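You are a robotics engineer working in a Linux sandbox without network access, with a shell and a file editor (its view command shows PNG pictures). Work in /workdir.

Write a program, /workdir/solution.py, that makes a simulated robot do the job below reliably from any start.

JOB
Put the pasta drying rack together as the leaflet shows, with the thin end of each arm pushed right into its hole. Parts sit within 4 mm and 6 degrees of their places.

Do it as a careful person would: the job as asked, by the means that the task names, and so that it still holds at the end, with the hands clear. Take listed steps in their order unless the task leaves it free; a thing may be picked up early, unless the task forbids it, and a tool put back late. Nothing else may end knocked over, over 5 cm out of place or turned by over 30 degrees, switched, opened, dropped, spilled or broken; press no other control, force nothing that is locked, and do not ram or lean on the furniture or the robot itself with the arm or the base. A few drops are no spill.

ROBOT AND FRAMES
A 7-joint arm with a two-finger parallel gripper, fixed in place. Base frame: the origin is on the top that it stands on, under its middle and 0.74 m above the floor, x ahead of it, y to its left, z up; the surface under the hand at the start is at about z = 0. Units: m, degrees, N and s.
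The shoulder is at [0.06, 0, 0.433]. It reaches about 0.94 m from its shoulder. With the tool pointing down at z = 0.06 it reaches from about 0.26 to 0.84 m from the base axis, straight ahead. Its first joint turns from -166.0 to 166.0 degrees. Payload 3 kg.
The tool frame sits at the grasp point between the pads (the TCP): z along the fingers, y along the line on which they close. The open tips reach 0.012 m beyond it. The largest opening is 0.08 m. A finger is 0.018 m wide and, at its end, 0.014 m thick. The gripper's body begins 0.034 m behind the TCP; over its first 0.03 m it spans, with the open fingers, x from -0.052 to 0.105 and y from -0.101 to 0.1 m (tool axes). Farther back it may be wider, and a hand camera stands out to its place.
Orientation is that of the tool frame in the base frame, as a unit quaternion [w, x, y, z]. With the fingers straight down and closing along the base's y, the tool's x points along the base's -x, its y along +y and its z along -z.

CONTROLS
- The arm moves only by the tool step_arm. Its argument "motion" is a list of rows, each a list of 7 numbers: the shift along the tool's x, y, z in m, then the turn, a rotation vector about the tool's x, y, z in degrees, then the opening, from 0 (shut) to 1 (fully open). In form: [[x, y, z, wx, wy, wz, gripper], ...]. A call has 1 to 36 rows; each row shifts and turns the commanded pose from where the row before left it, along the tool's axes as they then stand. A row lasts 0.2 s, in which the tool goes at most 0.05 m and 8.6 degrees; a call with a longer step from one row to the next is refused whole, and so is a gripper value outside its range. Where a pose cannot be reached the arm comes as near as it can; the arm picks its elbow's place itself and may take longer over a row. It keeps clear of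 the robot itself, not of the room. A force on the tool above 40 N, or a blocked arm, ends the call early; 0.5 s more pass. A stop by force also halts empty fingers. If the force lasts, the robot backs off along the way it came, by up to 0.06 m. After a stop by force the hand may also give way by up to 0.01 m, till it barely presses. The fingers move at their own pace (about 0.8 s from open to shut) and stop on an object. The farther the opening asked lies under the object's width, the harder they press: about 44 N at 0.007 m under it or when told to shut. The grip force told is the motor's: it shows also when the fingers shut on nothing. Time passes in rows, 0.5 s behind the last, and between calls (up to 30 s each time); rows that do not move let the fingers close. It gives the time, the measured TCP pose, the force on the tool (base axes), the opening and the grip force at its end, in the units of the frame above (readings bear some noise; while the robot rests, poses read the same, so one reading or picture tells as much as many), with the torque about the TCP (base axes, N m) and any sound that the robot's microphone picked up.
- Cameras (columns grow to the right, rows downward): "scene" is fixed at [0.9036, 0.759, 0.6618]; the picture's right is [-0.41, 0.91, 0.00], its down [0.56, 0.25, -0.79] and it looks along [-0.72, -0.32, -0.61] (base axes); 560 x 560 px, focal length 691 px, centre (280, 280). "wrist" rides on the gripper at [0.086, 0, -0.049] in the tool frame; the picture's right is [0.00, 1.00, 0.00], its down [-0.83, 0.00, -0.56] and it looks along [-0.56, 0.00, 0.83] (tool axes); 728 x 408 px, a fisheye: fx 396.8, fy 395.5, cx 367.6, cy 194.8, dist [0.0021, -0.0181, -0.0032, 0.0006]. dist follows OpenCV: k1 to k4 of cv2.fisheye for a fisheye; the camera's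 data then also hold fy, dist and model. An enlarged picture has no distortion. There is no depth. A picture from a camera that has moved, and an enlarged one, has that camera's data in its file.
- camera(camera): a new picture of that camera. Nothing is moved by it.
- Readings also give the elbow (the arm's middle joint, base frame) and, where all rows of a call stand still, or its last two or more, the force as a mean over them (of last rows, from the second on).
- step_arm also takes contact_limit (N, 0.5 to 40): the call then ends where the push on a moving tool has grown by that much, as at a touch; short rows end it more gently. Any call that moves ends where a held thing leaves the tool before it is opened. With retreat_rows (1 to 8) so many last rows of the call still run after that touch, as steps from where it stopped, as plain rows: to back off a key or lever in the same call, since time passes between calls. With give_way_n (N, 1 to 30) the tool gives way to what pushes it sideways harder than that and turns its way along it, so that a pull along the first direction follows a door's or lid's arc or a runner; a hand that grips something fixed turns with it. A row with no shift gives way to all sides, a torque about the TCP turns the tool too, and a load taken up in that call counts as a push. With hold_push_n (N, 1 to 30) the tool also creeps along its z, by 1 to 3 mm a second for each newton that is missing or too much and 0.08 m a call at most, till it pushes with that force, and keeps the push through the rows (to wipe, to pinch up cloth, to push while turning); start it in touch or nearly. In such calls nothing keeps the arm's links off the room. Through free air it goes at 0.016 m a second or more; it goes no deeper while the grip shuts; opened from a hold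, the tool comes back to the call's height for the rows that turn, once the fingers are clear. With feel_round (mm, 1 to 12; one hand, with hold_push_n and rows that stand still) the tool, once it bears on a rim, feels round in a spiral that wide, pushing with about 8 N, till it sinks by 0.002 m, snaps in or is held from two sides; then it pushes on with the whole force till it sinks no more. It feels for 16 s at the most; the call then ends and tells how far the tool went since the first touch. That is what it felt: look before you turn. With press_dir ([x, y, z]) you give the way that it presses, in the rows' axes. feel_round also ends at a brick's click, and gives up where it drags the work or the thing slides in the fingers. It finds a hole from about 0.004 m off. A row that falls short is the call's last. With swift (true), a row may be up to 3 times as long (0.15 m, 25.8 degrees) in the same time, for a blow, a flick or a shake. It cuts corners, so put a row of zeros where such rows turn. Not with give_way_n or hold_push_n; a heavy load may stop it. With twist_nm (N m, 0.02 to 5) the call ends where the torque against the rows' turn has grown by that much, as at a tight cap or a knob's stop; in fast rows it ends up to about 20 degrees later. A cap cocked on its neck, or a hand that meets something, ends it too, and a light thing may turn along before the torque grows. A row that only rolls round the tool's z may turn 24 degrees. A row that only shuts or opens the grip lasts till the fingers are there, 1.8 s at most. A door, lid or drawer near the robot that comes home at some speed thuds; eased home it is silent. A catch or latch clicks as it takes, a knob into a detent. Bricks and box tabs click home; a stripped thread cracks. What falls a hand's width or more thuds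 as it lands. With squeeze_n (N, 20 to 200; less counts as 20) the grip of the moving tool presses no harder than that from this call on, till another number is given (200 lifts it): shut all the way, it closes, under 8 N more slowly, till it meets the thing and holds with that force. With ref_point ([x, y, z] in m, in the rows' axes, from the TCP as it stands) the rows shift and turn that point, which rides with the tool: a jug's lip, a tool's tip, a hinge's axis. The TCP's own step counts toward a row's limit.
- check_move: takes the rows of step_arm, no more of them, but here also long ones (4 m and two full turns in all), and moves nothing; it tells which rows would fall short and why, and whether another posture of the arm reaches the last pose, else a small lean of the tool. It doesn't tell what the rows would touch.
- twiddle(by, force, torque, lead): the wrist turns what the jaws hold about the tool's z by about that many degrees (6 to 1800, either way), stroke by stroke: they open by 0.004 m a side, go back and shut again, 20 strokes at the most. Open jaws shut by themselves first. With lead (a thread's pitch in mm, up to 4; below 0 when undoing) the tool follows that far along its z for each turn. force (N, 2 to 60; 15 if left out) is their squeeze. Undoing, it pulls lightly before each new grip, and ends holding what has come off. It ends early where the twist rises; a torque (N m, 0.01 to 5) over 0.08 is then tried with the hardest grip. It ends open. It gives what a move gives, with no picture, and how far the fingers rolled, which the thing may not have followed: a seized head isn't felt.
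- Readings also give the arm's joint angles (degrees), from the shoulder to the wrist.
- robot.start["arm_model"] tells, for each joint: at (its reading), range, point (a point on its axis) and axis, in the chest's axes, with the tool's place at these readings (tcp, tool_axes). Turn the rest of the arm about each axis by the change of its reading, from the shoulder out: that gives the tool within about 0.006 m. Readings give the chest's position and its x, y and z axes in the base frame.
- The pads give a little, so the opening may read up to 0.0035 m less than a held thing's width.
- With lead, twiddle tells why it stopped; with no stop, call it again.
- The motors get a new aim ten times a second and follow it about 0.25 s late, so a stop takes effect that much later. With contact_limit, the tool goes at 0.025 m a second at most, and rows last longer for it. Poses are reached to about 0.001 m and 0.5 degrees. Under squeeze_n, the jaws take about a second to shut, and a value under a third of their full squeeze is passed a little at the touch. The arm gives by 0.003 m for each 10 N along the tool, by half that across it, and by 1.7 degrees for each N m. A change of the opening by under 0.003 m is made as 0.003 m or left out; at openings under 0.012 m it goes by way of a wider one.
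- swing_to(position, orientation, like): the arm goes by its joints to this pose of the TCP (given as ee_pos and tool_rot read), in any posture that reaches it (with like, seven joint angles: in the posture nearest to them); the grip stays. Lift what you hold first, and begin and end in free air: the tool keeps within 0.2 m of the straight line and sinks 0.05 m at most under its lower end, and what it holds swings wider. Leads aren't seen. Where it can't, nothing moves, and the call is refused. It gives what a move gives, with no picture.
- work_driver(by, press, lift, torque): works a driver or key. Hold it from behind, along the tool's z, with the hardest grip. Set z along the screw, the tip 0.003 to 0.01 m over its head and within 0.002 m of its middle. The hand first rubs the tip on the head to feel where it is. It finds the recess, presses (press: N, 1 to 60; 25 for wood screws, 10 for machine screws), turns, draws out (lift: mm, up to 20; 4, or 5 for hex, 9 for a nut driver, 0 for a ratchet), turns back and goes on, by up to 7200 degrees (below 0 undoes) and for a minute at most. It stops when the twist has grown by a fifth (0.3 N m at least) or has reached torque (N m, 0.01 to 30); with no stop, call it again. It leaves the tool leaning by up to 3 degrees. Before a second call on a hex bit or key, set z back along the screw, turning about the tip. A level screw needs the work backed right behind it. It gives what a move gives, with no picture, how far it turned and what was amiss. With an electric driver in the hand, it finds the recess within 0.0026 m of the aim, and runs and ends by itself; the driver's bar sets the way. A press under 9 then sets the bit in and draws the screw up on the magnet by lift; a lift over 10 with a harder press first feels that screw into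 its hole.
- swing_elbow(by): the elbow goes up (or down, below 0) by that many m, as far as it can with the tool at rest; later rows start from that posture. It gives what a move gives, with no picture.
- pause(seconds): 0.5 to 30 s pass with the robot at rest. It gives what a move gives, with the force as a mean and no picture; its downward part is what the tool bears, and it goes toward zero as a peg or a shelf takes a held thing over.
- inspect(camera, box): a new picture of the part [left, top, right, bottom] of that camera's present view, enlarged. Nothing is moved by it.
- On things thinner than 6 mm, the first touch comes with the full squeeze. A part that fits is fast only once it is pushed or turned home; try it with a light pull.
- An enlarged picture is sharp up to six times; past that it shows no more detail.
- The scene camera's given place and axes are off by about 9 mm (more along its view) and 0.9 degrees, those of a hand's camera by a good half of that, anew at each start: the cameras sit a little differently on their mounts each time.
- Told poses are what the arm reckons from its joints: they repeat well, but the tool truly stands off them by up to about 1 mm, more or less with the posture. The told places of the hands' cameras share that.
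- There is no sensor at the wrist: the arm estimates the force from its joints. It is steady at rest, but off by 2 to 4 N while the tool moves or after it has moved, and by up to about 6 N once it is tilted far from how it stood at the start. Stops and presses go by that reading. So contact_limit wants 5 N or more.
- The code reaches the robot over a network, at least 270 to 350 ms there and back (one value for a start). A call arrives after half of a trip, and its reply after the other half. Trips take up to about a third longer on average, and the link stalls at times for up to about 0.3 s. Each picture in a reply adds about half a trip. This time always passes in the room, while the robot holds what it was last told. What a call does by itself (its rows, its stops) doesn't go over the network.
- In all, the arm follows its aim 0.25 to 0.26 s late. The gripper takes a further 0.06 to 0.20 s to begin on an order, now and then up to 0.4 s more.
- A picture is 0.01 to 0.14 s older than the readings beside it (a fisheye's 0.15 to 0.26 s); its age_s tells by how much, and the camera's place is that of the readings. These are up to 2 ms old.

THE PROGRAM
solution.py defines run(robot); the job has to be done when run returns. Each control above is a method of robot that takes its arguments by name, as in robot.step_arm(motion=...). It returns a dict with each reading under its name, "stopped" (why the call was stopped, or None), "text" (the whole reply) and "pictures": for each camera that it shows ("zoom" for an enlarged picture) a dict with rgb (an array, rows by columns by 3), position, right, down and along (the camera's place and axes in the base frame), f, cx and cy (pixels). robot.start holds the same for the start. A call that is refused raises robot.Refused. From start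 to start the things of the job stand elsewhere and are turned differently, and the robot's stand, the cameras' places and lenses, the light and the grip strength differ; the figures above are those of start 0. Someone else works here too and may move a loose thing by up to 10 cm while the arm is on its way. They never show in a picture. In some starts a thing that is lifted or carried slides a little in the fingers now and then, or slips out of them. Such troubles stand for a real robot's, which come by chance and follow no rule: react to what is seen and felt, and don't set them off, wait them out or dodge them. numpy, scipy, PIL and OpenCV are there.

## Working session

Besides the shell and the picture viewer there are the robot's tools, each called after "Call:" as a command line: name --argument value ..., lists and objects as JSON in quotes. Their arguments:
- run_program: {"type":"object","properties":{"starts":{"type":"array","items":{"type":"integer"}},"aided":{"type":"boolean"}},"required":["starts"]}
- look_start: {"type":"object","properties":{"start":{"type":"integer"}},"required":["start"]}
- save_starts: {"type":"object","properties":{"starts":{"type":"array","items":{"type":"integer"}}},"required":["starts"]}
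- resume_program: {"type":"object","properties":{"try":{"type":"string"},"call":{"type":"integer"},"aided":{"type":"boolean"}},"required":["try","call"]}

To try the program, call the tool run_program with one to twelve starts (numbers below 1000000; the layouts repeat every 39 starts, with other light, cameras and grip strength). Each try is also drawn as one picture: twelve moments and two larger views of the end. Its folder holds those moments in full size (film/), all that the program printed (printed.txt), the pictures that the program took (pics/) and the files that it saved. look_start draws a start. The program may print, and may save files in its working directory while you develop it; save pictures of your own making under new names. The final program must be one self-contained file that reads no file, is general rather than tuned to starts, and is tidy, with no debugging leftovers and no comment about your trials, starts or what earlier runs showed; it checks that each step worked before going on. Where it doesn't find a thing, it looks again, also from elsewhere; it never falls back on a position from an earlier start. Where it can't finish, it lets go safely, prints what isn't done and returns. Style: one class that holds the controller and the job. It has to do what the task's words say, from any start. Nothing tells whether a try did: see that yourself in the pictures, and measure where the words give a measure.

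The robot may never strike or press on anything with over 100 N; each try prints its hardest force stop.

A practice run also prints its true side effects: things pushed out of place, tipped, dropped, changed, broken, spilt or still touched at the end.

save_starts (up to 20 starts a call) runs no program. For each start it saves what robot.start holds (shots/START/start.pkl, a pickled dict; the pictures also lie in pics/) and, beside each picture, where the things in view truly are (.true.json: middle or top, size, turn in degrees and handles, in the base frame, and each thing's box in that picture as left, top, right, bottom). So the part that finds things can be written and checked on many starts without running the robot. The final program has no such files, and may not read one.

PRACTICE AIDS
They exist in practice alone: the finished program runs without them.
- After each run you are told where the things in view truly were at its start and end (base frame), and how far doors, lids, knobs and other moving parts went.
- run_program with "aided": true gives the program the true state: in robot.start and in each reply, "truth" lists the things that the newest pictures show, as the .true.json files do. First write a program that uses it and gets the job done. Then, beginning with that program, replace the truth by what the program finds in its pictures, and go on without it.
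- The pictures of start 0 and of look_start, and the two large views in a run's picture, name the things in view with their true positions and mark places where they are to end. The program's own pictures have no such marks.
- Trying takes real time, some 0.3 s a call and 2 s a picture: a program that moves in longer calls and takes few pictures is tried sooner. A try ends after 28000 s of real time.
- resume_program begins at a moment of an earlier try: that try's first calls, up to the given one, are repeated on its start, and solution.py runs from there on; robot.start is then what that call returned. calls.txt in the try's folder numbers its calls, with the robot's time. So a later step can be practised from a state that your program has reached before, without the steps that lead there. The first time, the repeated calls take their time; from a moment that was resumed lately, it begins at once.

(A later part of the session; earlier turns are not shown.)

```bash
cd /workdir; cat src/e_stock.py src/f_hands.py
```

```text
    # ---- Taking stock ----

    def find_board(self):
        """Finds the board roughly, from the scene camera or else by looking round with the hand."""
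        for bearing in (None, None, 0, 50, -50, 100, -100):
            if bearing is None:
                picture = self.keep(self.robot.camera(camera='scene')['pictures']['scene'], mounted=False)
            elif self.view(apply(turn(Z, bearing), 0.5 * X), 0.55, bearing, 0):
                picture = self.picture()
            for match in self.matches('board', picture, np.eye(4), 1.0)[:1]:
                self.board = self.guesses('board', picture, match)[0]
                return
        raise RuntimeError('The board with the parts is nowhere to be seen.')

    def outlooks(self):
        """Pictures of the board and the table round it, from one side after another."""
        for x, y, distance, facing, leeway in OUTLOOKS:
            if self.view(apply(self.board, (x, y, 0.02)), distance, heading(self.board[:3, 0]) + facing, leeway):
                picture = self.picture()
                self.bare.append(self.chart(picture, self.board, 0.5, 0.01)[..., 0])
                yield picture

    def calibrate(self, pictures, things, reach):
        """Fits the board, some parts and the wrist camera's seat to the same pictures."""
        things = [('board', self.board)] + things
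        fits = self.fit([(kind, place, SPREADS[kind]) for kind, place in things], pictures, reach, calibrate=True)
        self.board = fits[0][0]
        if fits[0][1] < 0.45:
            self.board, self.mount = None, np.eye(4)
            raise RuntimeError("The board isn't where it seemed to be.")

    def missing(self):
        """How many of each kind are not accounted for."""
        kinds = [kind for kind, _ in self.things() + ([self.held] if self.held else [])]
        return {kind: count - kinds.count(kind) for kind, count in KIT.items() if kinds.count(kind) < count}

    def take_stock(self):
        """Finds all parts, first where they were, looking from more and more sides while one is missing."""
        fresh = self.board is None
        if fresh:
            self.find_board()
        self.bare = []
        if not self.held:
            self.set_opening(FULL_OPENING)
        outlooks = self.outlooks()
        pictures = list(itertools.islice(outlooks, 3))
        if fresh and pictures:
            for match in self.matches('board', pictures[0], self.board, 0.45)[:1]:
                self.board = self.guesses('board', pictures[0], match)[0]
            self.calibrate(pictures, [], 0.025)
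        while not self.place_foot(pictures):
            further = next(outlooks, None)
            if further is None:
                raise RuntimeError("The foot can't be found.")
            pictures = [further] + pictures[:3]
        if self.source is not None:
            self.check_rack()
        for kind, place in self.things():
            if self.is_loose(kind, place):
                seen, support = self.fit_lying(kind, [place], pictures, 0.003, self.others(place))
                self.move_part(kind, place, seen if support > 0.5 else None)
        while True:
            for kind, count in self.missing().items():
                for place in self.spot(kind, pictures, count):
                    self.move_part(kind, None, place)
            further = next(outlooks, None) if self.missing() else None
            if further is None:
                break
            pictures = [further] + pictures[:3]
        if fresh:
            self.calibrate(pictures, self.things(), 0.003)
        self.stale = False

    def is_loose(self, kind, place):
        return any(place is arm for arm in self.loose_arms) if kind == 'arm' else kind not in self.fixed | {'foot'}

    def others(self, place):
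        """The boxes of the parts that may hide the one at that place."""
        return self.boxes([(kind, other) for kind, other in self.things() if other is not place and kind != 'foot'])

    def place_foot(self, pictures):
        """Finds the foot; what is fixed to it goes with it. Returns whether it was seen."""
        for found in self.spot('foot', pictures):
            turned = heading((np.linalg.inv(self.parts.get('foot', found)) @ found)[:3, 0])
            self.parts['foot'] = found @ turn(Z, -90 * round(turned / 90))
            self.parts.update({kind: self.home(kind) for kind in self.fixed})
            return True
        return False

    def measure_head(self, picture, hole=None):
        """The head's pose on the post, which has some play, and how well it fits the picture.

        A picture of one hole's face doesn't tell the head's height, and there it may be pushed far along that hole.
        """
        home = self.home('head')
        head = self.parts['head'] if 'head' in self.fixed else home
        grid = [np.array([x, y, 0]) for x, y in itertools.product((0, 1, -1), repeat=2)]
        if hole is None:
            head, offsets = shift(Z * (home[2, 3] - head[2, 3])) @ head, [0.004 * way for way in grid]
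        else:
            offsets = [0.003 * k * turn(Z, 45 * hole)[:3, 0] for k in sorted(range(-4, 5), key=abs)]
        masks = self.boxes([('arm', self.seat(filled) @ shift(-PIN * Z)) for filled in self.filled])
        for reach in (0.002, 0.0006, 0.0006):
            spread = (0.003, 0.003, 0.0007 if hole is None and reach < 0.001 else 0.0001, 0.1, 0.1, 2)
            head, support = self.best_fit('head', [head @ shift(way) for way in offsets], [picture], reach, spread, masks)
            top, offsets = apply(head, Z * HEAD_HEIGHT), [0.0012 * way for way in grid]
            head = axes(top, head[:3, 0], top - self.post_pivot()) @ shift(-Z * HEAD_HEIGHT)
        return head, support

    def measure_post(self, picture):
        return self.best_fit('post', [self.home('post')], [picture], 0.003, (0.002, 0.002, 0.0005, 0.5, 0.5, 1))

    def post_pivot(self):
        return apply(self.parts['foot'], Z * (FOOT_HEIGHT - TENON / 2))

    def shoulder_gap(self, picture, hole):
        """How far an arm's shoulder stands off the head: the first edge on the way in that is too sharp for a shadow."""
        outs, angles = np.arange(0.016, -0.0005, -0.0001), np.radians(np.arange(-70, 71, 2))
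        skin = apply(self.seat(hole, 0), np.dstack(np.broadcast_arrays(
            ARM_RADIUS * np.cos(angles), ARM_RADIUS * np.sin(angles), -PIN - outs[:, None])))
        pixels = np.float32(self.project(picture, apply(np.linalg.inv(self.eye(picture)), skin)))
        shade = np.log(5 + cv2.remap(picture['smooth'], pixels[..., 0], pixels[..., 1], cv2.INTER_LINEAR))
        shown = self.in_sight(picture, skin.reshape(-1, 3), self.boxes([('head', self.parts['head'])], 0.0004))
        shown = shown.reshape(len(outs), -1)
        bend = (np.abs(shade[8:] - 2 * shade[4:-4] + shade[:-8]).mean(2) * shown[8:] * shown[:-8]).mean(1)
        return outs[8 + np.argmax(bend > 0.19)] if bend.max() > 0.19 else 0.0

    def measure_arm(self, picture, hole):
        """How far the arm of a hole stands out of it, and how well it fits the picture."""
        out = self.shoulder_gap(picture, hole)
        return out, self.best_fit('arm', [self.seat(hole, -SAG * out, out)], [picture], 0.002,
                                  SPREADS['in hole'], self.boxes([('head', self.parts['head'])], 0.0005))[1]

    def check_rack(self):
        """Looks at what stands on the foot, and from further sides while less is seen than should be there."""
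        top = apply(self.home('head'), Z * HOLE_HEIGHT)
        fixed, standing_out = set(), {}
        for leeway in (180, 60, 60):
            moved = self.view(top, 0.2, heading(self.tool[:3, 0]) + 120, leeway, 0 if 'head' in self.fixed else 20)
            if not moved and leeway == 180:
                raise RuntimeError("The rack can't be looked at.")
            picture = self.zoom(top + 0.06 * np.array([X, -X, Y, -Y, 0.2 * Z, -Z]))
            head, support = self.measure_head(picture)
            if support > HEAD_SEEN:
                fixed, self.parts['head'] = {'post', 'head'}, head
                for hole in range(8):
                    out, support = self.measure_arm(picture, hole)
                    if support > 0.6:
                        standing_out[hole] = out
            elif self.measure_post(picture)[1] > 0.8:
                fixed.add('post')
            if fixed >= self.fixed and set(standing_out) >= self.filled:
                break
        self.fixed, self.filled, self.standing_out = fixed, set(standing_out), standing_out
        if fixed:
            self.parts['post'] = self.home('post')

    # ---- Picking up and laying down ----

    @staticmethod
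    def grips(kind, any_way=False):
        """Ways to take a part, as (tool's pose above it, tool's pose on it, cost) in the part's frame.

        The wrist camera faces the end that goes in. With any_way, an arm may be taken
        as it can only be laid elsewhere.
        """
        def shallow(pitch):
            """How far short of an arm's axis the tool stays so that the fingertips just clear what it lies on."""
            return 0.012 + (0.009 * np.sin(np.radians(abs(pitch))) - 0.0043) / np.cos(np.radians(pitch))

        if kind == 'head':
            holds = [(turn(Z, 45 * k) @ shift(Z * (HEAD_HEIGHT - 0.016)) @ turn(X, 180), pitch, 0, abs(pitch) / 15)
                     for k in range(8) for pitch in (0, 12, -12, 24, -24)]
        elif kind == 'post':
            holds = [(axes(-end * back * Z, end * Z, -X) @ turn(X, roll), pitch, short,
                      abs(roll) / 10 + abs(back - 0.021) * 30 + abs(pitch - 24) / 20 + short * 50)
                     for end, back, roll, pitch, short in itertools.product(
                         (1, -1), (0.021, 0.006, 0.036), (0, 4, -4, 8, -8), (24, 14), (0.003, 0.006))]
        elif any_way:
            holds = [(axes(-back * Z, end * Z, -X) @ turn(X, roll), pitch, shallow(pitch),
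                      abs(roll) / 20 + abs(back - 0.085) * 10 + abs(pitch - 10) / 40)
                     for end, back, roll, pitch in itertools.product(
                         (1, -1), (0.085, 0.066, 0.106, 0.024, 0.156), (0, 12, -12, 24, -24), (10, -8, 28, 44, 60))]
        else:
            holds = [(axes(-back * Z, Z, -X) @ turn(X, roll), pitch, short,
                      abs(roll) / 25 + (0.066 - back) * 40 + abs(pitch - 18) / 30 + short * 100)
                     for back, roll, pitch in itertools.product((0.066, 0.045), (0, 10, -10, 20, -20), (18, 4, 30, -10))
                     for short in (0.003, 0.006, shallow(pitch))]
        rise = 0.07 if kind == 'head' else 0.055
        return [(frame @ shift(-rise * Z) @ turn(Y, pitch) @ shift(-short * Z),
                 frame @ turn(Y, pitch) @ shift(-short * Z), cost) for frame, pitch, short, cost in holds]

    def move_part(self, kind, old, new):
        """Notes that a loose part lies at another place; None stands for the hand."""
        if kind == 'arm':
            self.loose_arms = [arm for arm in self.loose_arms if arm is not old] + [new] * (new is not None)
        elif new is None:
            del self.parts[kind]
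        else:
            self.parts[kind] = new

    def look_closely(self, kind, place, in_hole):
        """Where a part lies that the hand hovers over. An arm may have rolled, or lie the other way round."""
        pictures, boxes, guesses = [self.picture()], self.others(place), [place]
        lying_arm = kind == 'arm' and not in_hole
        if lying_arm:
            guesses += [place @ shift(0, aside, 0) for aside in (0.005, -0.005, 0.01, -0.01)]
            guesses += self.guesses(kind, pictures[0], axes(middle_of(kind, place), place[:3, 2], Z))[::2]
        seen, support = self.fit_lying(kind, guesses, pictures, 0.004, boxes)
        if lying_arm and support > 0.4:
            ways = seen, seen @ shift(-ARM_LENGTH * Z) @ turn(X, 180)
            guesses = [way @ shift(0.005 * k * Z) for k in sorted(range(-5, 6), key=abs) for way in ways]
            seen, support = self.fit_lying(kind, guesses, pictures, 0.003, boxes)
        if support < 0.5:
            raise RuntimeError(f"The {kind} isn't where it was.")
        self.move_part(kind, place, seen)
        return seen

    def take_hold(self, kind, place, grips, in_hole=False):
        """Grips a loose part, unless a close look shows that it lies otherwise. Returns whether it could get there."""
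        for opening in (OPENINGS[kind], WIDTHS[kind] + 0.006):
            number = self.go([[place @ above, place @ on] for above, on, _ in grips], [cost for *_, cost in grips],
                             opening=opening, travel=opening)
            if number is not None:
                break
        else:
            return False
        above, on, _ = grips[number]
        seen = self.look_closely(kind, place, in_hole)
        distance, angle = gap(seen @ on, place @ on)
        if distance > 0.005 or angle > 6:
            return True
        self.glide(seen @ above)
        self.touch(seen @ on)
        if gap(self.tool, seen @ on)[0] > 0.003:
            self.glide(seen @ above)
            raise RuntimeError(f'Something is in the way to the {kind}.')
        self.set_opening(0)
        if not -0.004 < self.width - WIDTHS[kind] < 0.002:
            self.set_opening(opening)
            self.glide(seen @ above)
            raise RuntimeError(f"The {kind} isn't between the fingers as it should be.")
        self.move_part(kind, seen, None)
        self.held = kind, self.squared(kind, np.linalg.inv(self.tool) @ seen)
        self.source, self.way_out, self.misfits = self.tool @ self.held[1], seen @ above, 0
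        return True

    def pick(self, kind, place, grips):
        """Goes to a loose part and picks it up. Returns whether it could get there."""
        reached = self.take_hold(kind, place, grips)
        if self.held:
            lifted = shift(0.008 * Z) @ self.aim
            self.run_rows([lifted] + between(lifted, self.way_out, 0.015, 4))
        return reached

    @staticmethod
    def squared(kind, grip):
        """A part's pose in the tool frame once the pads have centred it and turned it flat."""
        middle, along = grip[:3, 3] * [1, 0, 1], grip[:3, 2] * [1, 0, 1]
        if kind == 'head':
            return axes(middle, X, along)
        return axes(middle, -Z, along * np.sign(along[0]) if kind == 'post' else along)

    def measure_load(self, picture):
        """Notes how the held part now sits in the fingers."""
        (kind, grip), hand = self.held, self.hand_in(picture)
        pivot = {'arm': (0.005, 0.0007, 0.003, 0.4, 5, 0), 'post': (0.003, 0.002, 0, 1, 3, 0.3),
                 'head': (0.003, 0.001, 0.002, 0.4, 3, 0.5)}[kind]
        swings = [turn(Y, angle) for angle in sorted(range(-36, 37, 4), key=abs)]
        slides = [np.eye(4)] + [shift(size * way) for size in (0.004, -0.004, 0.009, -0.009) for way in (X, Z)]
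        for slips in (slides[:1], swings + slides, slides, swings):
            seen, support = self.best_fit(kind, [hand @ slip @ grip for slip in slips], [dict(picture, load=None)],
                                          0.002, pivot)
            if support > 0.85:
                break
            grip = np.linalg.inv(hand) @ seen if len(slips) > 1 else grip
        if support < 0.55:
            raise RuntimeError(f"It isn't clear how the {kind} sits in the fingers.")
        for _ in range(3 if kind == 'arm' else 1):
            seen = self.fit([(kind, seen, pivot)], [dict(picture, load=None)], 0.0006)[0][0]
        self.held = picture['load'] = kind, np.linalg.inv(hand) @ seen

    def carrying(self, place):
        """The tool's pose that brings the held part to that place."""
        return place @ np.linalg.inv(self.held[1])

    def let_go(self, away):
        """Opens the fingers and draws them back to that pose."""
        kind, self.held = self.held[0], None
        self.set_opening(OPENINGS[kind])
        self.glide(away, 0.015)

    def free_spots(self):
        """Places on the bare table from which an arm can go into the rack however full that is, with their costs.

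        A place costs more the more of the others it takes up.
        """
        def line(arm):
            return apply(np.linalg.inv(self.board) @ arm, np.linspace(0 * Z, -ARM_LENGTH * Z, 9))[:, :2]

        def crowds(arm, lines):
            return cdist(np.reshape(lines, (-1, 2)), line(arm)).reshape(-1, 9 * 9).min(1) < 0.044

        bare = cv2.erode(np.max(self.bare, axis=0), np.ones((5, 5))) > 0.5
        taken, spots = [line(arm) for arm in self.loose_arms], []
        for x, y, way in itertools.product(np.arange(-8, 9) * 0.045, np.arange(4) * 0.045 - 0.34, range(0, 360, 45)):
            spot = self.board @ shift(x, y, ARM_RADIUS) @ turn(Z, way) @ axes(X * ARM_LENGTH / 2, Z, X)
            column, row = np.round(line(spot) / 0.01 + 50).astype(int).T
            if row.min() > 13 and bare[row, column].all() and not crowds(spot, taken).any():
                spots.append(spot)
        grips = [grip for grip in self.grips('arm') if grip[1][1, 1] ** 2 > 0.999 and grip[1][0, 3] > 0.007][:4]
        hole_costs = np.array(list(self.hole_costs(grips).values()))
        usable = []
        for spot, (numbers, costs, barred) in zip(spots, self.ways_to_take(spots, grips)):
            costs = (costs + hole_costs[:, numbers])[:, ~barred.any(1)].min(1, initial=RELAY_COST)
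            if costs.min() < RELAY_COST:
                usable.append((spot, costs.mean()))
        usable = sorted(usable, key=lambda option: option[1])[:40]
        lines = [line(spot) for spot, _ in usable]
        return [(spot, cost + 6 * crowds(spot, lines).mean()) for spot, cost in usable]

    def set_aside(self):
        """Lays the held part down: an arm on the bare table, anything else where it came from."""
        kind = self.held[0]
        spots = self.free_spots() if kind == 'arm' and 'head' in self.fixed else []
        options = [(spot @ turn(Z, roll), cost + abs(roll) / 12) for spot, cost in spots for roll in (0, 12, -12)]
        options.append((self.source, 2 * RELAY_COST))
        strokes = [[shift(rise * Z) @ self.carrying(spot) for rise in (0.05, 0.008)] for spot, _ in options]
        number = self.go(strokes, [cost for _, cost in options], opening=OPENINGS[kind], least=-0.001)
        if number is None:
            raise RuntimeError(f'There is no room to lay the {kind} down.')
        with contextlib.suppress(RuntimeError):
            self.measure_load(self.picture())
        spot = options[number][0]
        self.glide(shift(0.02 * Z) @ self.carrying(spot))
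        self.touch(shift(-0.001 * Z) @ self.carrying(spot))
        self.let_go(self.aim @ shift(-0.05 * Z))
        self.move_part(kind, None, axes(spot[:3, 3], Z, spot[:3, 2]) if kind != 'head' else axes(spot[:3, 3], spot[:3, 0], Z))
```

```bash
cd /workdir; cat src/g_job.py; cat dev/x.py dev/drop.py dev/g1.py dev/mk.sh tools/off.py tools/sm.py tools/ed.py tools/lm.py
```

```text
    # ---- The post and the head ----

    def press_on(self, seat, pokes):
        """Lowers the held part onto its seat, trying at each of the offsets. Returns whether it came to bear there."""
        for x, y in pokes:
            target = self.carrying(seat @ shift(x, y, 0))
            self.glide(shift(0.036 * Z) @ target, 0.01)
            self.glide(shift(-0.012 * Z) @ target, 0.002, contact_limit=9)
            if -0.009 < self.tool[2, 3] - target[2, 3] < 0.011:
                self.glide(shift(Z * (self.tool[2, 3] - self.aim[2, 3])) @ self.aim, 0.002)
                return True
            self.glide(shift(0.036 * Z) @ target, 0.01)
        self.glide(shift(0.07 * Z) @ target, 0.01)
        return False

    def over_seat(self, seats):
        """Carries the held part over the handiest of several equal seats, and returns that."""
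        strokes = [[shift(rise * Z) @ self.carrying(seat) for rise in (0.075, 0.035, 0)] for seat in seats]
        number = self.go(strokes, [0] * len(seats), opening=OPENINGS[self.held[0]])
        if number is None:
            raise RuntimeError(f"The {self.held[0]} can't be brought to its place.")
        return seats[number]

    def centre_camera(self):
        """The pads centre what they hold, so an offset that shows there is the camera's. Far views stay as they are."""
        aside = 1.25 * self.held[1][1, 3]
        self.mount = self.mount @ nudge([-aside, 0, 0, 0, aside / 0.35, 0])

    def feel_end(self, seat):
        """Touches the foot beside its socket to learn where the held post ends, which the camera can't see."""
        target = self.carrying(shift(Z * TENON) @ seat @ shift(0.02, 0, 0))
        self.glide(shift(0.03 * Z) @ target, 0.01)
        if self.glide(shift(-0.035 * Z) @ target, 0.002, contact_limit=9):
            raise RuntimeError("The post doesn't reach down to the foot.")
        self.held = 'post', self.held[1] @ shift(Z * (self.tool[2, 3] - target[2, 3]))
        self.glide(shift(0.012 * Z) @ self.aim, 0.006)

    def mount_post(self):
        """Step 2: the post goes into the foot."""
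        foot, taken = self.parts['foot'], self.held
        if self.view(middle_of('foot', foot), 0.28, 0):
            picture = self.picture()
            self.measure_load(picture)
            self.centre_camera()
            self.held = taken
            foot, support = self.fit_lying('foot', [foot], [picture], 0.003)
            if support < 0.6:
                raise RuntimeError("The foot isn't where it was.")
            self.parts['foot'] = foot
        seat = self.over_seat([self.home('post') @ turn(Z, 90 * k) @ turn(X, 180) for k in range(4)])
        self.measure_load(self.zoom(apply(self.tool @ self.held[1], [-0.02 * Z, 0.07 * Z]), 0.02))
        slid = np.linalg.norm(apply(self.held[1], POST_REACH * Z) - apply(taken[1], POST_REACH * Z)) > 0.004
        self.held = ('post', self.squared(*self.held)) if slid else taken
        self.feel_end(seat)
        if not self.press_on(seat, POKES):
            raise RuntimeError("The post didn't go into the foot.")
        self.leave_on_rack()

    def leave_on_rack(self):
        """Lets go of the post or the head and looks whether it stays."""
        kind = self.held[0]
        self.fixed.add(kind)
        self.parts[kind] = self.home(kind)
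        self.let_go(self.aim @ shift(-0.055 * Z))
        self.check_rack()
        if kind not in self.fixed:
            raise RuntimeError(f"The {kind} didn't stay in its place.")

    def mount_head(self):
        """Step 3: the head goes onto the post. Its square socket fits one way in two."""
        for pokes, twist in itertools.product((POKES[:1], POKES[:5]), (0, 45)):
            seat = self.over_seat([self.home('head') @ turn(Z, 90 * k + twist) for k in range(4)])
            picture = self.picture()
            self.measure_load(picture)
            post, support = self.measure_post(picture)
            if support < 0.5:
                raise RuntimeError("The post isn't where it was.")
            lean = apply(post, Z * POST_REACH) - apply(self.home('post'), Z * POST_REACH)
            if self.press_on(shift(lean * [1, 1, 0]) @ seat, pokes):
                self.leave_on_rack()
                return
        raise RuntimeError("The head didn't go onto the post.")

    # ---- The arms ----

    @staticmethod
    def open_holes(filled):
        """Steps 4 and 5: the holes square to the foot's sides come before the diagonal ones."""
        return [hole for hole in range(0, 8, 2) if hole not in filled] or [h for h in range(8) if h not in filled]

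    def follow_head(self, picture, hole=None):
        """Measures where the head now leans to."""
        head, support = self.measure_head(picture, hole)
        if support < 0.6:
            raise RuntimeError("The head isn't where it was.")
        self.parts['head'] = head

    def face_picture(self, hole):
        return self.zoom(apply(self.seat(hole), [(0, 0.024, -0.035), (0, -0.024, -0.035), (0.01, 0, 0.01)]), 0.003)

    def insertion(self, hole, roll, grip):
        """The tool's poses with an arm's tip over the head, drawn back, before the hole, just in, further and past home."""
        return [shift(rise * Z) @ self.seat(hole, ENTRY_SLOPE, PIN - depth) @ turn(Z, roll) @ np.linalg.inv(grip)
                for depth, rise in ((0.042, 0.03), (-0.01, 0.03), (-0.007, 0), (0.007, 0), (0.011, 0), (PIN + 0.007, 0))]

    def mount_arm(self):
        """The held arm goes into a hole, unless it has swung in the fingers so that another way is needed."""
        options, grip = list(itertools.product(self.open_holes(self.filled), ROLLS)), self.held[1]
        number = self.go([self.insertion(hole, roll, grip) for hole, roll in options],
                         [abs(roll) / 25 + 10 * (hole != self.next_hole) for hole, roll in options],
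                         opening=OPENINGS['arm'], loaded=3)
        if number is None:
            raise RuntimeError("The arm can't be brought to a hole.")
        hole, roll = options[number]
        for rise in (0, -0.001, 0.001):
            picture = self.zoom(np.vstack([apply(self.parts['head'], SHAPES['head'][0]), self.tool[:3, 3]]), 0.006)
            self.measure_load(picture)
            if gap(grip, self.held[1])[1] > 6:
                return
            self.follow_head(picture)
            if self.enter(hole, roll, rise):
                self.push_home(hole)
                return
        raise RuntimeError("The arm didn't find its hole.")

    def eased(self, target, rise):
        """Poses that go to the target and there ease the held arm up and down, so that its pin doesn't bind."""
        return between(self.aim, target, 0.002, 1) + [shift(rise * share * Z) @ target
                                                     for share in (0.5, 1, 1, 0.5, 0, -0.5, -1, -1, -0.5, 0)]

    def pin_depth(self, hole):
        """How far the held arm's pin is in a hole, wherever it has pushed the head; 0 if that doesn't show."""
        head, support = self.measure_head(self.face_picture(hole), hole)
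        seat = head @ np.linalg.inv(self.parts['head']) @ self.seat(hole)
        return (np.linalg.inv(seat) @ self.tool @ self.held[1])[2, 3] + PIN if support > 0.6 else 0

    def enter(self, hole, roll, rise):
        """From over the head, sets the held arm's pin in a hole. Returns whether it went in, and else goes back.

        A pin that rests on the rim tips the post through its play, and the hole rises with that. A pin
        that the head follows on the way back is in after all.
        """
        over, back, before, just_in, further, _ = shift(rise * Z) @ self.insertion(hole, roll, self.held[1])
        self.run_rows(between(self.aim, back, 0.015, 4) + between(back, before, 0.01, 4) + [before])
        for target, enough in ((just_in, 0.0035), (shift(0.0015 * Z) @ further, 0.0035), (before, 0.001)):
            self.run_rows(self.eased(target, 0.0015), contact_limit=9)
            if self.pin_depth(hole) > enough:
                return True
        self.run_rows(between(self.aim, back, 0.01, 4) + between(back, over, 0.015, 4) + [over])
        return False

    def push_home(self, hole):
        """Pushes the held arm in till the post has given all it can, lets go and looks how far in it is."""
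        head = self.parts['head']
        twist = heading((np.linalg.inv(head) @ self.home('head'))[:3, 0])
        seat = head @ turn(Z, np.clip(twist, -2.5, 2.5)) @ np.linalg.inv(head) @ self.seat(hole, ENTRY_SLOPE)
        inward = unit(seat[:3, 2] * [1, 1, 0])
        pivot = apply(self.parts['foot'], Z * FOOT_HEIGHT) + POST_HALF * inward
        lean = np.degrees((head - self.home('head'))[:3, 3] @ inward / (head[2, 3] - pivot[2]))
        target = self.carrying(axes(seat[:3, 3], (self.tool @ self.held[1])[:3, 0], seat[:3, 2]))
        for angle, rise in ((1.3, 0.001), (1.9, 0.0015), (2.3, 0.002)):
            give = shift(pivot) @ turn(np.cross(Z, inward), angle - np.clip(lean - 0.5, 0, 1)) @ shift(-pivot)
            self.run_rows(self.eased(give @ target, rise), contact_limit=9)
            if self.pin_depth(hole) > PIN - SEATED:
                break
        away = self.aim @ shift(-0.035 * Z)
        overhang = ((away @ self.wrist @ self.mount)[:3, 3] - seat[:3, 3]) @ inward + PIN
        self.let_go(shift(-inward * np.clip(overhang - 0.006, 0, 0.025)) @ away)
        self.filled.add(hole)
        picture = self.face_picture(hole)
        self.follow_head(picture, hole)
        out, support = self.measure_arm(picture, hole)
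        if support < 0.6:
            raise RuntimeError("The arm didn't stay in its hole.")
        self.standing_out[hole] = out

    def push_again(self, hole):
        """Takes hold of an arm that stands out of its hole and pushes it home."""
        out = self.standing_out.pop(hole)
        arm = self.seat(hole, -SAG * out, out)
        self.filled.remove(hole)
        self.move_part('arm', None, arm)
        if not (self.take_hold('arm', arm, self.grips('arm'), in_hole=True) and self.held):
            raise RuntimeError("An arm that stands out can't be reached.")
        self.push_home(hole)

    def onward_costs(self, grips, strokes):
        """For each of several strokes of an arm, how awkward it is with each of the grips."""
        held = np.array([self.squared('arm', np.linalg.inv(on)) for _, on, _ in grips])
        _, samples, groups = np.unique(held[:, 0].round(2), True, True, axis=0)
        costs = np.full((len(strokes), len(samples)), np.inf)
        strokes = [stroke @ grip for stroke in np.array(strokes) for grip in np.linalg.inv(held[samples])]
        for number, _, cost in self.choose(strokes, [0] * len(strokes), OPENINGS['arm'], loaded=0)[::-1]:
            costs.flat[number] = cost
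        return costs[:, groups]

    def hole_costs(self, grips):
        """For each empty hole, how awkward it is to put an arm in with each of the grips."""
        filled, costs = self.filled, {}
        for hole in set(range(8)) - filled:
            self.filled = filled | {0, 2, 4, 6} if hole % 2 else filled
            by_roll = self.onward_costs(grips, [self.insertion(hole, roll, np.eye(4)) for roll in ROLLS])
            costs[hole] = (by_roll + np.abs(ROLLS)[:, None] / 25).min(0)
        self.filled = filled
        return costs

    def ways_to_take(self, arms, grips):
        """For each lying arm the grips that reach it: their numbers, their costs and which holes' arms would bar them."""
        strokes = np.array([[arm @ above, arm @ on] for arm in arms for above, on, _ in grips])
        ranked = self.choose(strokes, [cost for *_, cost in grips] * len(arms), OPENINGS['arm'], 0.0015, loaded=0)
        if not ranked:
            return [(np.zeros(0, int), np.zeros(0), np.zeros((0, 8), bool))] * len(arms)
        numbers, first, costs = map(np.array, zip(*ranked))
        postures = np.vstack([first, self.solve(strokes[numbers, 1], first, 6, 0.05)[0]])
        room = [self.clearance(postures, OPENINGS['arm'], False, self.boxes([('arm', self.seat(hole))]))
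                for hole in range(8)]
        barred = np.reshape(room, (8, 2, -1)).min(1).T < 0.014
        which, numbers = np.divmod(numbers, len(grips))
        return [(numbers[which == k], costs[which == k], barred[which == k]) for k in range(len(arms))]

    def schedule(self, grips, hole_costs):
        """Orders the loose arms and the holes so that the rack bars the way to as few arms as can be.

        Returns (arm, hole, whether the arm has first to be laid elsewhere) for each.
        """
        ways = [self.ways_to_take([arm], grips)[0] for arm in self.loose_arms]

        @functools.cache
        def step_cost(arm, hole, filled):
            numbers, costs, barred = ways[arm]
            costs = (costs + hole_costs[hole][numbers])[~barred[:, list(filled)].any(1)]
            return costs.min(initial=RELAY_COST)

        @functools.cache
        def best(arms, filled):
            plans = []
            for arm, hole in itertools.product(arms, self.open_holes(filled)):
                cost, (rest_cost, rest) = step_cost(arm, hole, filled), best(arms - {arm}, filled | {hole})
                plans.append((cost + rest_cost, [(arm, hole, cost == RELAY_COST)] + rest))
            return min(plans, default=(0, []))

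        plan = best(frozenset(range(len(ways))), frozenset(self.filled))[1]
        return [(self.loose_arms[arm], hole, barred) for arm, hole, barred in plan]

    def fetch_arm(self):
        """Picks up the next arm, or first one that couldn't be taken in its turn and has to be laid elsewhere."""
        def pick(arm, grips, onward):
            grips = [(above, on, cost + more) for (above, on, cost), more in zip(grips, onward) if more < np.inf]
            return grips and self.pick('arm', arm, grips)

        grips, any_grips = self.grips('arm'), self.grips('arm', any_way=True)
        hole_costs = self.hole_costs(grips)
        plan = self.schedule(grips, hole_costs)
        self.next_hole = None
        spots = self.free_spots() if any(barred for *_, barred in plan) else []
        if spots:
            costs = self.onward_costs(any_grips, [[shift(0.05 * Z) @ spot, shift(0.008 * Z) @ spot] for spot, _ in spots])
            costs = (costs + [[cost] for _, cost in spots]).min(0)
            if any(pick(arm, any_grips, costs) for arm, _, barred in plan if barred):
                return
        for arm, hole, _ in plan:
            self.next_hole = hole if hole in self.open_holes(self.filled) else plan[0][1]
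            if pick(arm, grips, hole_costs[self.next_hole]):
                return
        raise RuntimeError('No loose arm can be taken.')

    # ---- The job ----

    def advance(self):
        """Does the next piece of the job. Returns whether the rack is complete."""
        if self.stale and not (self.held and self.held[0] != 'arm'):
            self.take_stock()
        unseated = [hole for hole, out in self.standing_out.items() if out > SEATED]
< truncated lines 275-279 >
...f.held[0]]()
        elif 'head' not in self.fixed:
            kind = 'head' if 'post' in self.fixed else 'post'
            if kind not in self.parts or not self.pick(kind, self.parts[kind], self.grips(kind)):
                raise RuntimeError(f"The {kind} can't be taken.")
        elif unseated:
            self.push_again(unseated[0])
        elif len(self.filled) < 8:
            self.fetch_arm()
        else:
            self.check_rack()
            self.stale = len(self.filled) < 8
            return not self.stale and max(self.standing_out.values()) <= SEATED
        return False

    def mountable(self):
        """Whether the held part is the one that is due, and held so that it can go in."""
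        kind, grip = self.held
        if kind == 'arm':
            return 'head' in self.fixed and self.next_hole is not None and np.linalg.norm(grip[:3, 3]) > 0.03
        return kind == 'post' or 'post' in self.fixed

    def give_up(self):
        """Lays down what is held, draws back and tells what is left to do."""
        try:
            if self.held:
                self.set_aside()
            if self.board is not None:
                self.view(self.board[:3, 3], 0.5, 0)
        except RuntimeError as setback:
            print(setback)
        if self.held:
            self.glide(shift(-self.aim[2, 3] * Z) @ self.aim, 0.005, contact_limit=6)
            self.let_go(self.aim @ shift(-0.05 * Z))
        left = [f'the {kind} is not in place' for kind in ('post', 'head') if kind not in self.fixed]
        seated = sum(out <= SEATED for out in self.standing_out.values())
        print('Not done:', ', '.join(left + [f'{8 - seated} of the 8 arms are not seen right in their holes']) + '.')

    def build(self):
        """Works on till the rack is complete or many tries in a row have brought it no further."""
        furthest = tries = 0
        while tries < 40:
            try:
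                if self.advance():
                    print('The rack is put together.')
                    return
                tries += 1
            except RuntimeError as setback:
                print(setback)
                self.stale = True
                tries += 3
            if len(self.fixed) + len(self.filled) > furthest:
                furthest, tries = len(self.fixed) + len(self.filled), 0
        self.give_up()


def run(robot):
    RackBuilder(robot).build()

import pickle, time, traceback, io
np.set_printoptions(precision=2,suppress=True,linewidth=160)
inv=np.linalg.inv
def six(a,b):
    d=inv(a)@b; return np.r_[d[:3,3]*1e3,Rotation.from_matrix(d[:3,:3]).as_rotvec(degrees=True)]
class Wrap:
    def __init__(s,r,base=0): s.r=r; s.n=base; s.start=r.start; s.Refused=r.Refused; s.refused=[]; s.truth=[]
    def __getattr__(s,k):
        f=getattr(s.r,k)
        def g(**a):
            s.n+=1
            try: r=f(**a); s.truth.append((s.n,k,[(t['name'],t['centre'],t.get('yaw')) for t in r.get('truth',[]) if t['name'].startswith('rack')])) if isinstance(r,dict) and r.get('truth') else 0; return r
            except s.Refused as e: s.n-=1; s.refused.append((s.n,str(e)[:300])); raise
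        return g
class Dev(RackBuilder):
    def __init__(s,robot,state=None):
        s.log=[]; s.states={}; s.t=0; s.lines=[]
        if state is None: super().__init__(Wrap(robot)); s.first=robot.start['arm_model'],robot.start['chest position']
        else:
            s.__dict__.update(state); s.robot=Wrap(robot,state['ncall']); s.log=[]; s.states={}; s.lines=[]
    def say(s,*a): s.lines.append('[%d %.0fs p%d] '%(s.robot.n,s.t,len(s.log))+' '.join(str(x) for x in a))
    def keep(s,p,mounted=True):
        p=super().keep(p,mounted); q={k:v for k,v in p.items() if k not in('smooth','rgb')}; q['jpg']=cv2.imencode('.png',p['rgb'])[1]; q['call']=s.robot.n; q['mount']=getattr(s,'mount',np.eye(4)); s.log.append(q); return p
    def read(s,r):
        s.t=r['time']; snd=[l for l in r.get('text','').splitlines() if 'sound' in l or 'hear' in l]
        if r.get('stopped') or snd: s.say('   stop',(r.get('stopped') or '')[:70],'z %.1f'%(r['ee_pos'][2]*1e3),'F',r['ft_force'],'w',r['grip_width'],snd or '')
        return super().read(r)
    def best_fit(s,kind,guesses,pictures,reach,spread,boxes=()):
        r=super().best_fit(kind,guesses,pictures,reach,spread,boxes)
        import sys; who=sys._getframe(1).f_code.co_name
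        if who=='fit_lying': who=sys._getframe(2).f_code.co_name
        if r[0] is None or who=='measure_head' and reach>0.001: s.second=False; return r
        if who=='measure_head' and not s.second: s.second=True; return r
        if r[1]>0.45 and who!='spot' or who not in('spot','measure_arm'): s.log[-1].setdefault('fits',[]).append((kind,r[0],r[1]))
        if who not in('spot','measure_arm'): s.say('   fit',who,kind,'%.2f'%r[1],six(guesses[0],r[0]).round(1))
        return r
    def measure_arm(s,p,h):
        r=super().measure_arm(p,h)
        if r[1]>0.4 or h in s.filled: s.say('   arm',h,'out %.1f sup %.2f'%(r[0]*1e3,r[1]))
        return r
    def shoulder_gap(s,p,h):
        import sys
        r=super().shoulder_gap(p,h)
        if sys._getframe(1).f_code.co_name!='measure_arm': s.say('   gap',h,'%.1f'%(r*1e3))
        return r
    def pin_depth(s,h):
        r=super().pin_depth(h); s.say('   depth %.1f'%(r*1e3),'tip vs rest',(inv(s.seat(h))@s.tool@s.held[1])[:3,3].round(4)*1e3); return r
    def schedule(s,*a):
        r=super().schedule(*a); s.say('   plan',*['%s>%d%s'%(apply(inv(s.board),middle_of('arm',x))[:2].round(2),h,'*'*int(b)) for x,h,b in r]); return r
    def snapshot(s):
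        s.ncall=s.robot.n; s.states[s.ncall]=pickle.dumps({k:v for k,v in s.__dict__.items() if k not in('robot','log','states','lines')})
    def advance(s):
        s.snapshot()
        try: return super().advance()
        except RuntimeError as e: s.say('SETBACK',e); print('[%d]'%s.robot.n,end=' '); raise
    def save(s):
        s.snapshot(); pickle.dump(s.robot.truth,open('truth.pkl','wb')); pickle.dump(s.log,open('log.pkl','wb')); pickle.dump(s.states,open('states.pkl','wb')); open('trace.txt','w').write('\n'.join(s.lines+['REFUSED %s %s'%r for r in s.robot.refused])+'\n')
def traced(name):
    def f(s,*a,**k):
        s.say(name,*[x for x in a if isinstance(x,(str,int))]); t=time.process_time()
        r=getattr(RackBuilder,name)(s,*a,**k)
        if name=='take_stock': s.say('   stock',list(s.parts),len(s.loose_arms),'fixed',s.fixed,s.filled,'mount',six(np.eye(4),s.mount).round(1))
        if name=='take_hold': s.say('   held',r,s.width,s.held and six(np.eye(4),s.held[1]).round(0),apply(inv(s.board),middle_of(a[0],a[1])).round(3))
        if name=='feel_end': s.say('   grip',six(np.eye(4),s.held[1]).round(1))
        if name=='enter': s.say('   entered',r)
        return r
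    setattr(Dev,name,f)
for n in 'take_stock take_hold set_aside mount_post mount_head mount_arm push_home push_again check_rack give_up press_on enter feel_end'.split():
    if hasattr(RackBuilder,n): traced(n)
def resume(robot,run,call):
    import glob
    return Dev(robot,pickle.loads(pickle.load(open(glob.glob('/workdir/runs/%s/states.pkl'%run)[0],'rb'))[call]))
def drive(b,f=None):
    try: (f or b.build)()
    except Exception: print(traceback.format_exc()[-1200:])
    finally: b.save(); print("refused",[n for n,_ in b.robot.refused],"calls",b.robot.n,'time',b.t,'cpu %.0f'%time.process_time())
def tr(b,label=''):
    r=b.robot.camera(camera='scene'); b.scene=r['pictures']['scene']; T=r['truth']
    f=[t for t in T if t['name']=='rack foot'][0]; c=np.array(f['centre']); out=[]
    for t in T:
        if t['name'] in('rack head','rack arm') and t['centre'][2]>0.1:
            v=np.array(t['centre'])-c; out.append('%s r%.1f@%.0f z%.0f %s'%(t['name'][5],np.hypot(*v[:2])*1e3,heading(v),t['centre'][2]*1e3,t['foot_top_z'] if 'arm' in t['name'] else t['yaw']))
    print(label,*out)
def szoom(b,P,size):
    c=b.scene; v=np.array(P)-c['position']; z=v@c['along']; u=v@c['right']/z*c['f']+c['cx']+14; w=v@c['down']/z*c['f']+c['cy']; h=size/2/z*c['f']
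    u=np.clip(u,h,560-h); w=np.clip(w,h,560-h); b.keep(b.robot.inspect(camera='scene',box=[float(x) for x in(u-h,w-h,u+h,w+h)])['pictures']['zoom'])
_rr=RackBuilder.run_rows
def run_rows(s,poses,**o):
    r=_rr(s,poses,**o)
    if getattr(Dev,'VERB',0): s.say('      rows',len(poses),r,'err',six(poses[-1],s.tool).round(1))
    return r
Dev.run_rows=run_rows
_sw=RackBuilder.swing
def swing(s,p):
    n=len(s.robot.refused); q=s.joints.copy(); r=_sw(s,p)
    if len(s.robot.refused)>n: s.say('   refusedswing',np.degrees(q).round(),np.degrees(p).round(),s.tool[:3,3].round(3),s.forward(p[None])[0][0][:3,3].round(3))
    if getattr(Dev,'VERB',0): s.say('      swing',r,'err',six(s.aim,s.tool).round(1))
    return r
Dev.swing=swing
RATE={'arm':0.4,'post':0.0,'head':0.0}
class Dropper(Dev):
    drop=None; drops=0
    def lose(s):
        s.drop=None; s.drops+=1; s.say('DROP',s.held[0],'from',apply(inv(s.board),middle_of(s.held[0],s.tool@s.held[1])).round(3),'filled',s.filled)
        s.set_opening(OPENINGS[s.held[0]]); s.set_opening(0)
    def pick(s,kind,place,grips):
        r=super().pick(kind,place,grips); s.drop=None
        if s.held and s.rng.random()<RATE[kind] and s.drops<6:
            if s.rng.random()<0.25: s.lose()
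            else: s.drop=s.rng.integers(1,3)
        return r
    def swing(s,p):
        if s.drop and s.held:
            s.drop-=1
            if s.drop==0:
                s.drop=None; super().swing(s.joints+s.rng.uniform(0.2,1)*(p-s.joints)); s.lose()
        return super().swing(p)
    def take_stock(s):
        old=list(s.loose_arms); super().take_stock()
        for a in s.loose_arms:
            if s.drops and not any(np.linalg.norm(middle_of('arm',a)-middle_of('arm',o))<0.008 for o in old):
                e=apply(inv(s.board)@a,[0*Z,-ARM_LENGTH*Z]); s.say('LANDED',e[0].round(3),e[1].round(3))
        if s.missing(): s.say('MISSING',s.missing())
def run(robot):
    b=Dropper(robot); b.rng=np.random.default_rng(int(abs(robot.start['joint angles'][0]*1000+robot.start['joint angles'][3]*77))); drive(b)
def run(robot):
    b=resume(robot,'023_start55',147); drive(b)
cd /workdir; cat src/*.py dev/x.py dev/$1.py > solution.py
# offline helpers: load the solution's pieces, make a builder with true poses
import glob, pickle, json, numpy as np, time, sys
src=''.join(open(f).read() for f in sorted(glob.glob('/workdir/src/*.py')))
exec(compile(src,'sol','exec'),globals())
np.set_printoptions(precision=3,suppress=True,linewidth=160)
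class Fake:
    class Refused(Exception): pass
    def __init__(s,n): s.start=pickle.load(open(f'/workdir/shots/{n}/start.pkl','rb'))
def hd(deg): return np.array([np.cos(np.radians(deg)),np.sin(np.radians(deg)),0])
def truth(n):
    T=json.load(open(f'/workdir/shots/{n}/pics/000_scene.true.json'))['things']
    g=lambda k:[t for t in T if t['name']=='rack '+k]
    arms=g('arm'); C=np.array([a['centre'] for a in arms]); ex=unit(C[7]-C[3]); ey=np.cross(Z,ex)
    board=axes(C.mean(0)*[1,1,0]+0.045*ey,ex,Z)
    f,p,h=g('foot')[0],g('post')[0],g('head')[0]
    parts=dict(foot=axes(np.r_[f['centre'][:2],0.012],hd(f['yaw']),Z),post=axes(np.array(p['centre']),Z,hd(p['yaw']+90)),head=axes(np.r_[h['centre'][:2],0.012],hd(h['yaw']),Z))
    return board,parts,[axes(c+ey*ARM_LENGTH/2,Z,ey) for c in C]
def builder(n):
    b=RackBuilder(Fake(n)); b.board,b.parts,b.loose_arms=truth(n); return b
def logs(b,run,n):
    L=pickle.load(open(f'/workdir/runs/{run:03d}_start{n}/log.pkl','rb')); out=[]
    for p in L:
        q=b.keep(p); q['width']=p.get('width',0.08); out.append(q)
    return out
def six(a,b):
    d=np.linalg.inv(a)@b; return np.r_[d[:3,3]*1e3,Rotation.from_matrix(d[:3,:3]).as_rotvec(degrees=True)]
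inv=np.linalg.inv
def load(run):
    d=glob.glob('/workdir/runs/%s*'%run)[0]; L=pickle.load(open(d+'/log.pkl','rb')); S=pickle.load(open(d+'/states.pkl','rb'))
    for p in L:
        p['rgb']=cv2.imdecode(p['jpg'],1); p['smooth']=cv2.GaussianBlur(p['rgb'].astype(np.float32),(0,0),0.8)
    def at(call):
        b=RackBuilder.__new__(RackBuilder); b.__dict__.update(pickle.loads(S[max([c for c in S if c<=call] or [min(S)])])); return b
    return L,at
def draw(b,p,fits,size=None):
    im=p['rgb'][...,::-1].copy(); im=np.clip(im*(200/np.percentile(im,95)),0,255).astype(np.uint8); k=1
    if size: k=size/im.shape[0]; im=cv2.resize(im,None,fx=k,fy=k,interpolation=cv2.INTER_AREA)
    for kind,place,*_ in fits:
        pts,n,_=b.outline(p,kind,place); P=apply(place,pts); ok=b.in_sight(dict(p,load=None if p['load'] and p['load'][0]==kind else p['load']),P)
        px=(b.project(p,apply(inv(b.eye(p)),P))+0.5)*k-0.5
        for q,o in zip(px,ok):
            if np.abs(q).max()<5000: cv2.circle(im,tuple(np.round(q).astype(int).tolist()),1 if o else 0,((0,255,0) if kind!='arm' else (255,80,0)) if o else (0,0,255),-1)
    return im
def montage(ims,cols,f='out/a.png'):
    h=max(i.shape[0] for i in ims); w=max(i.shape[1] for i in ims); rows=-(-len(ims)//cols); M=np.zeros((rows*h,cols*w,3),np.uint8)
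    for k,i in enumerate(ims): M[k//cols*h:k//cols*h+i.shape[0],k%cols*w:k%cols*w+i.shape[1]]=i
    cv2.imwrite(f,M)
import glob,re,sys
for run in sorted(sum([glob.glob('runs/%s*'%a) for a in sys.argv[1:]],[])):
    T=open(run+'/trace.txt').read().splitlines(); out=[]; ev=[]
    for l in T:
        t=l.split('] ',1)[-1].split()
        if not t: continue
        if t[0]=='enter': out.append(' |'+t[1])
        elif t[0]=='depth': out.append(' %.0f'%float(t[1]))
        elif t[0]=='entered': out.append('+' if t[1]=='True' else 'X')
        elif t[0]=='push_again': out.append(' AGAIN'+t[1])
        elif t[0]=='set_aside': out.append(' ~')
        elif t[0]=='press_on': out.append(' P')
        elif t[0] in('SETBACK','REFUSED','DROP','LANDED','MISSING') and 'slipped' not in l: ev.append(l[:150])
        elif t[0]=='stop' and not re.search('changed by as much',l): ev.append(l[:170])
    print(run[5:],''.join(out))
    for e in dict.fromkeys(ev): print('     ',e)
def sub(f,a,b):
    f='/workdir/'+f; s=open(f).read(); assert s.count(a)==1,(f,a,s.count(a)); open(f,'w').write(s.replace(a,b))
def method(name,new):
    import glob,re
    for f in glob.glob('/workdir/src/*.py'):
        s=open(f).read(); m=re.search(r'(    @staticmethod\n)?    def %s\('%name,s)
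        if m:
            e=re.search(r'\n(\n    def |\n    @|\n    # ----|\n\ndef )|\Z',s[m.end():]); j=m.end()+e.start()
            open(f,'w').write(s[:m.start()]+new.strip('\n')+(s[j:] or '\n')); return
    raise KeyError(name)
# lm.py cols size run:pic ...
exec(open('tools/off.py').read())
ims=[]; R={}
for a in sys.argv[3:]:
    run,ks=a.split(':'); L,at=load(run)
    for i in map(int,ks.split(',')):
        p=L[i-1]; b=at(p['call']); b.mount=p['mount'] if p['call']>9 else at(12).mount
        im=draw(b,p,p.get('fits',[]),int(sys.argv[2])); cv2.putText(im,'%s:%d'%(run[-2:],i),(4,16),0,0.55,(0,255,255),1); ims.append(im)
montage(ims,int(sys.argv[1]))
```

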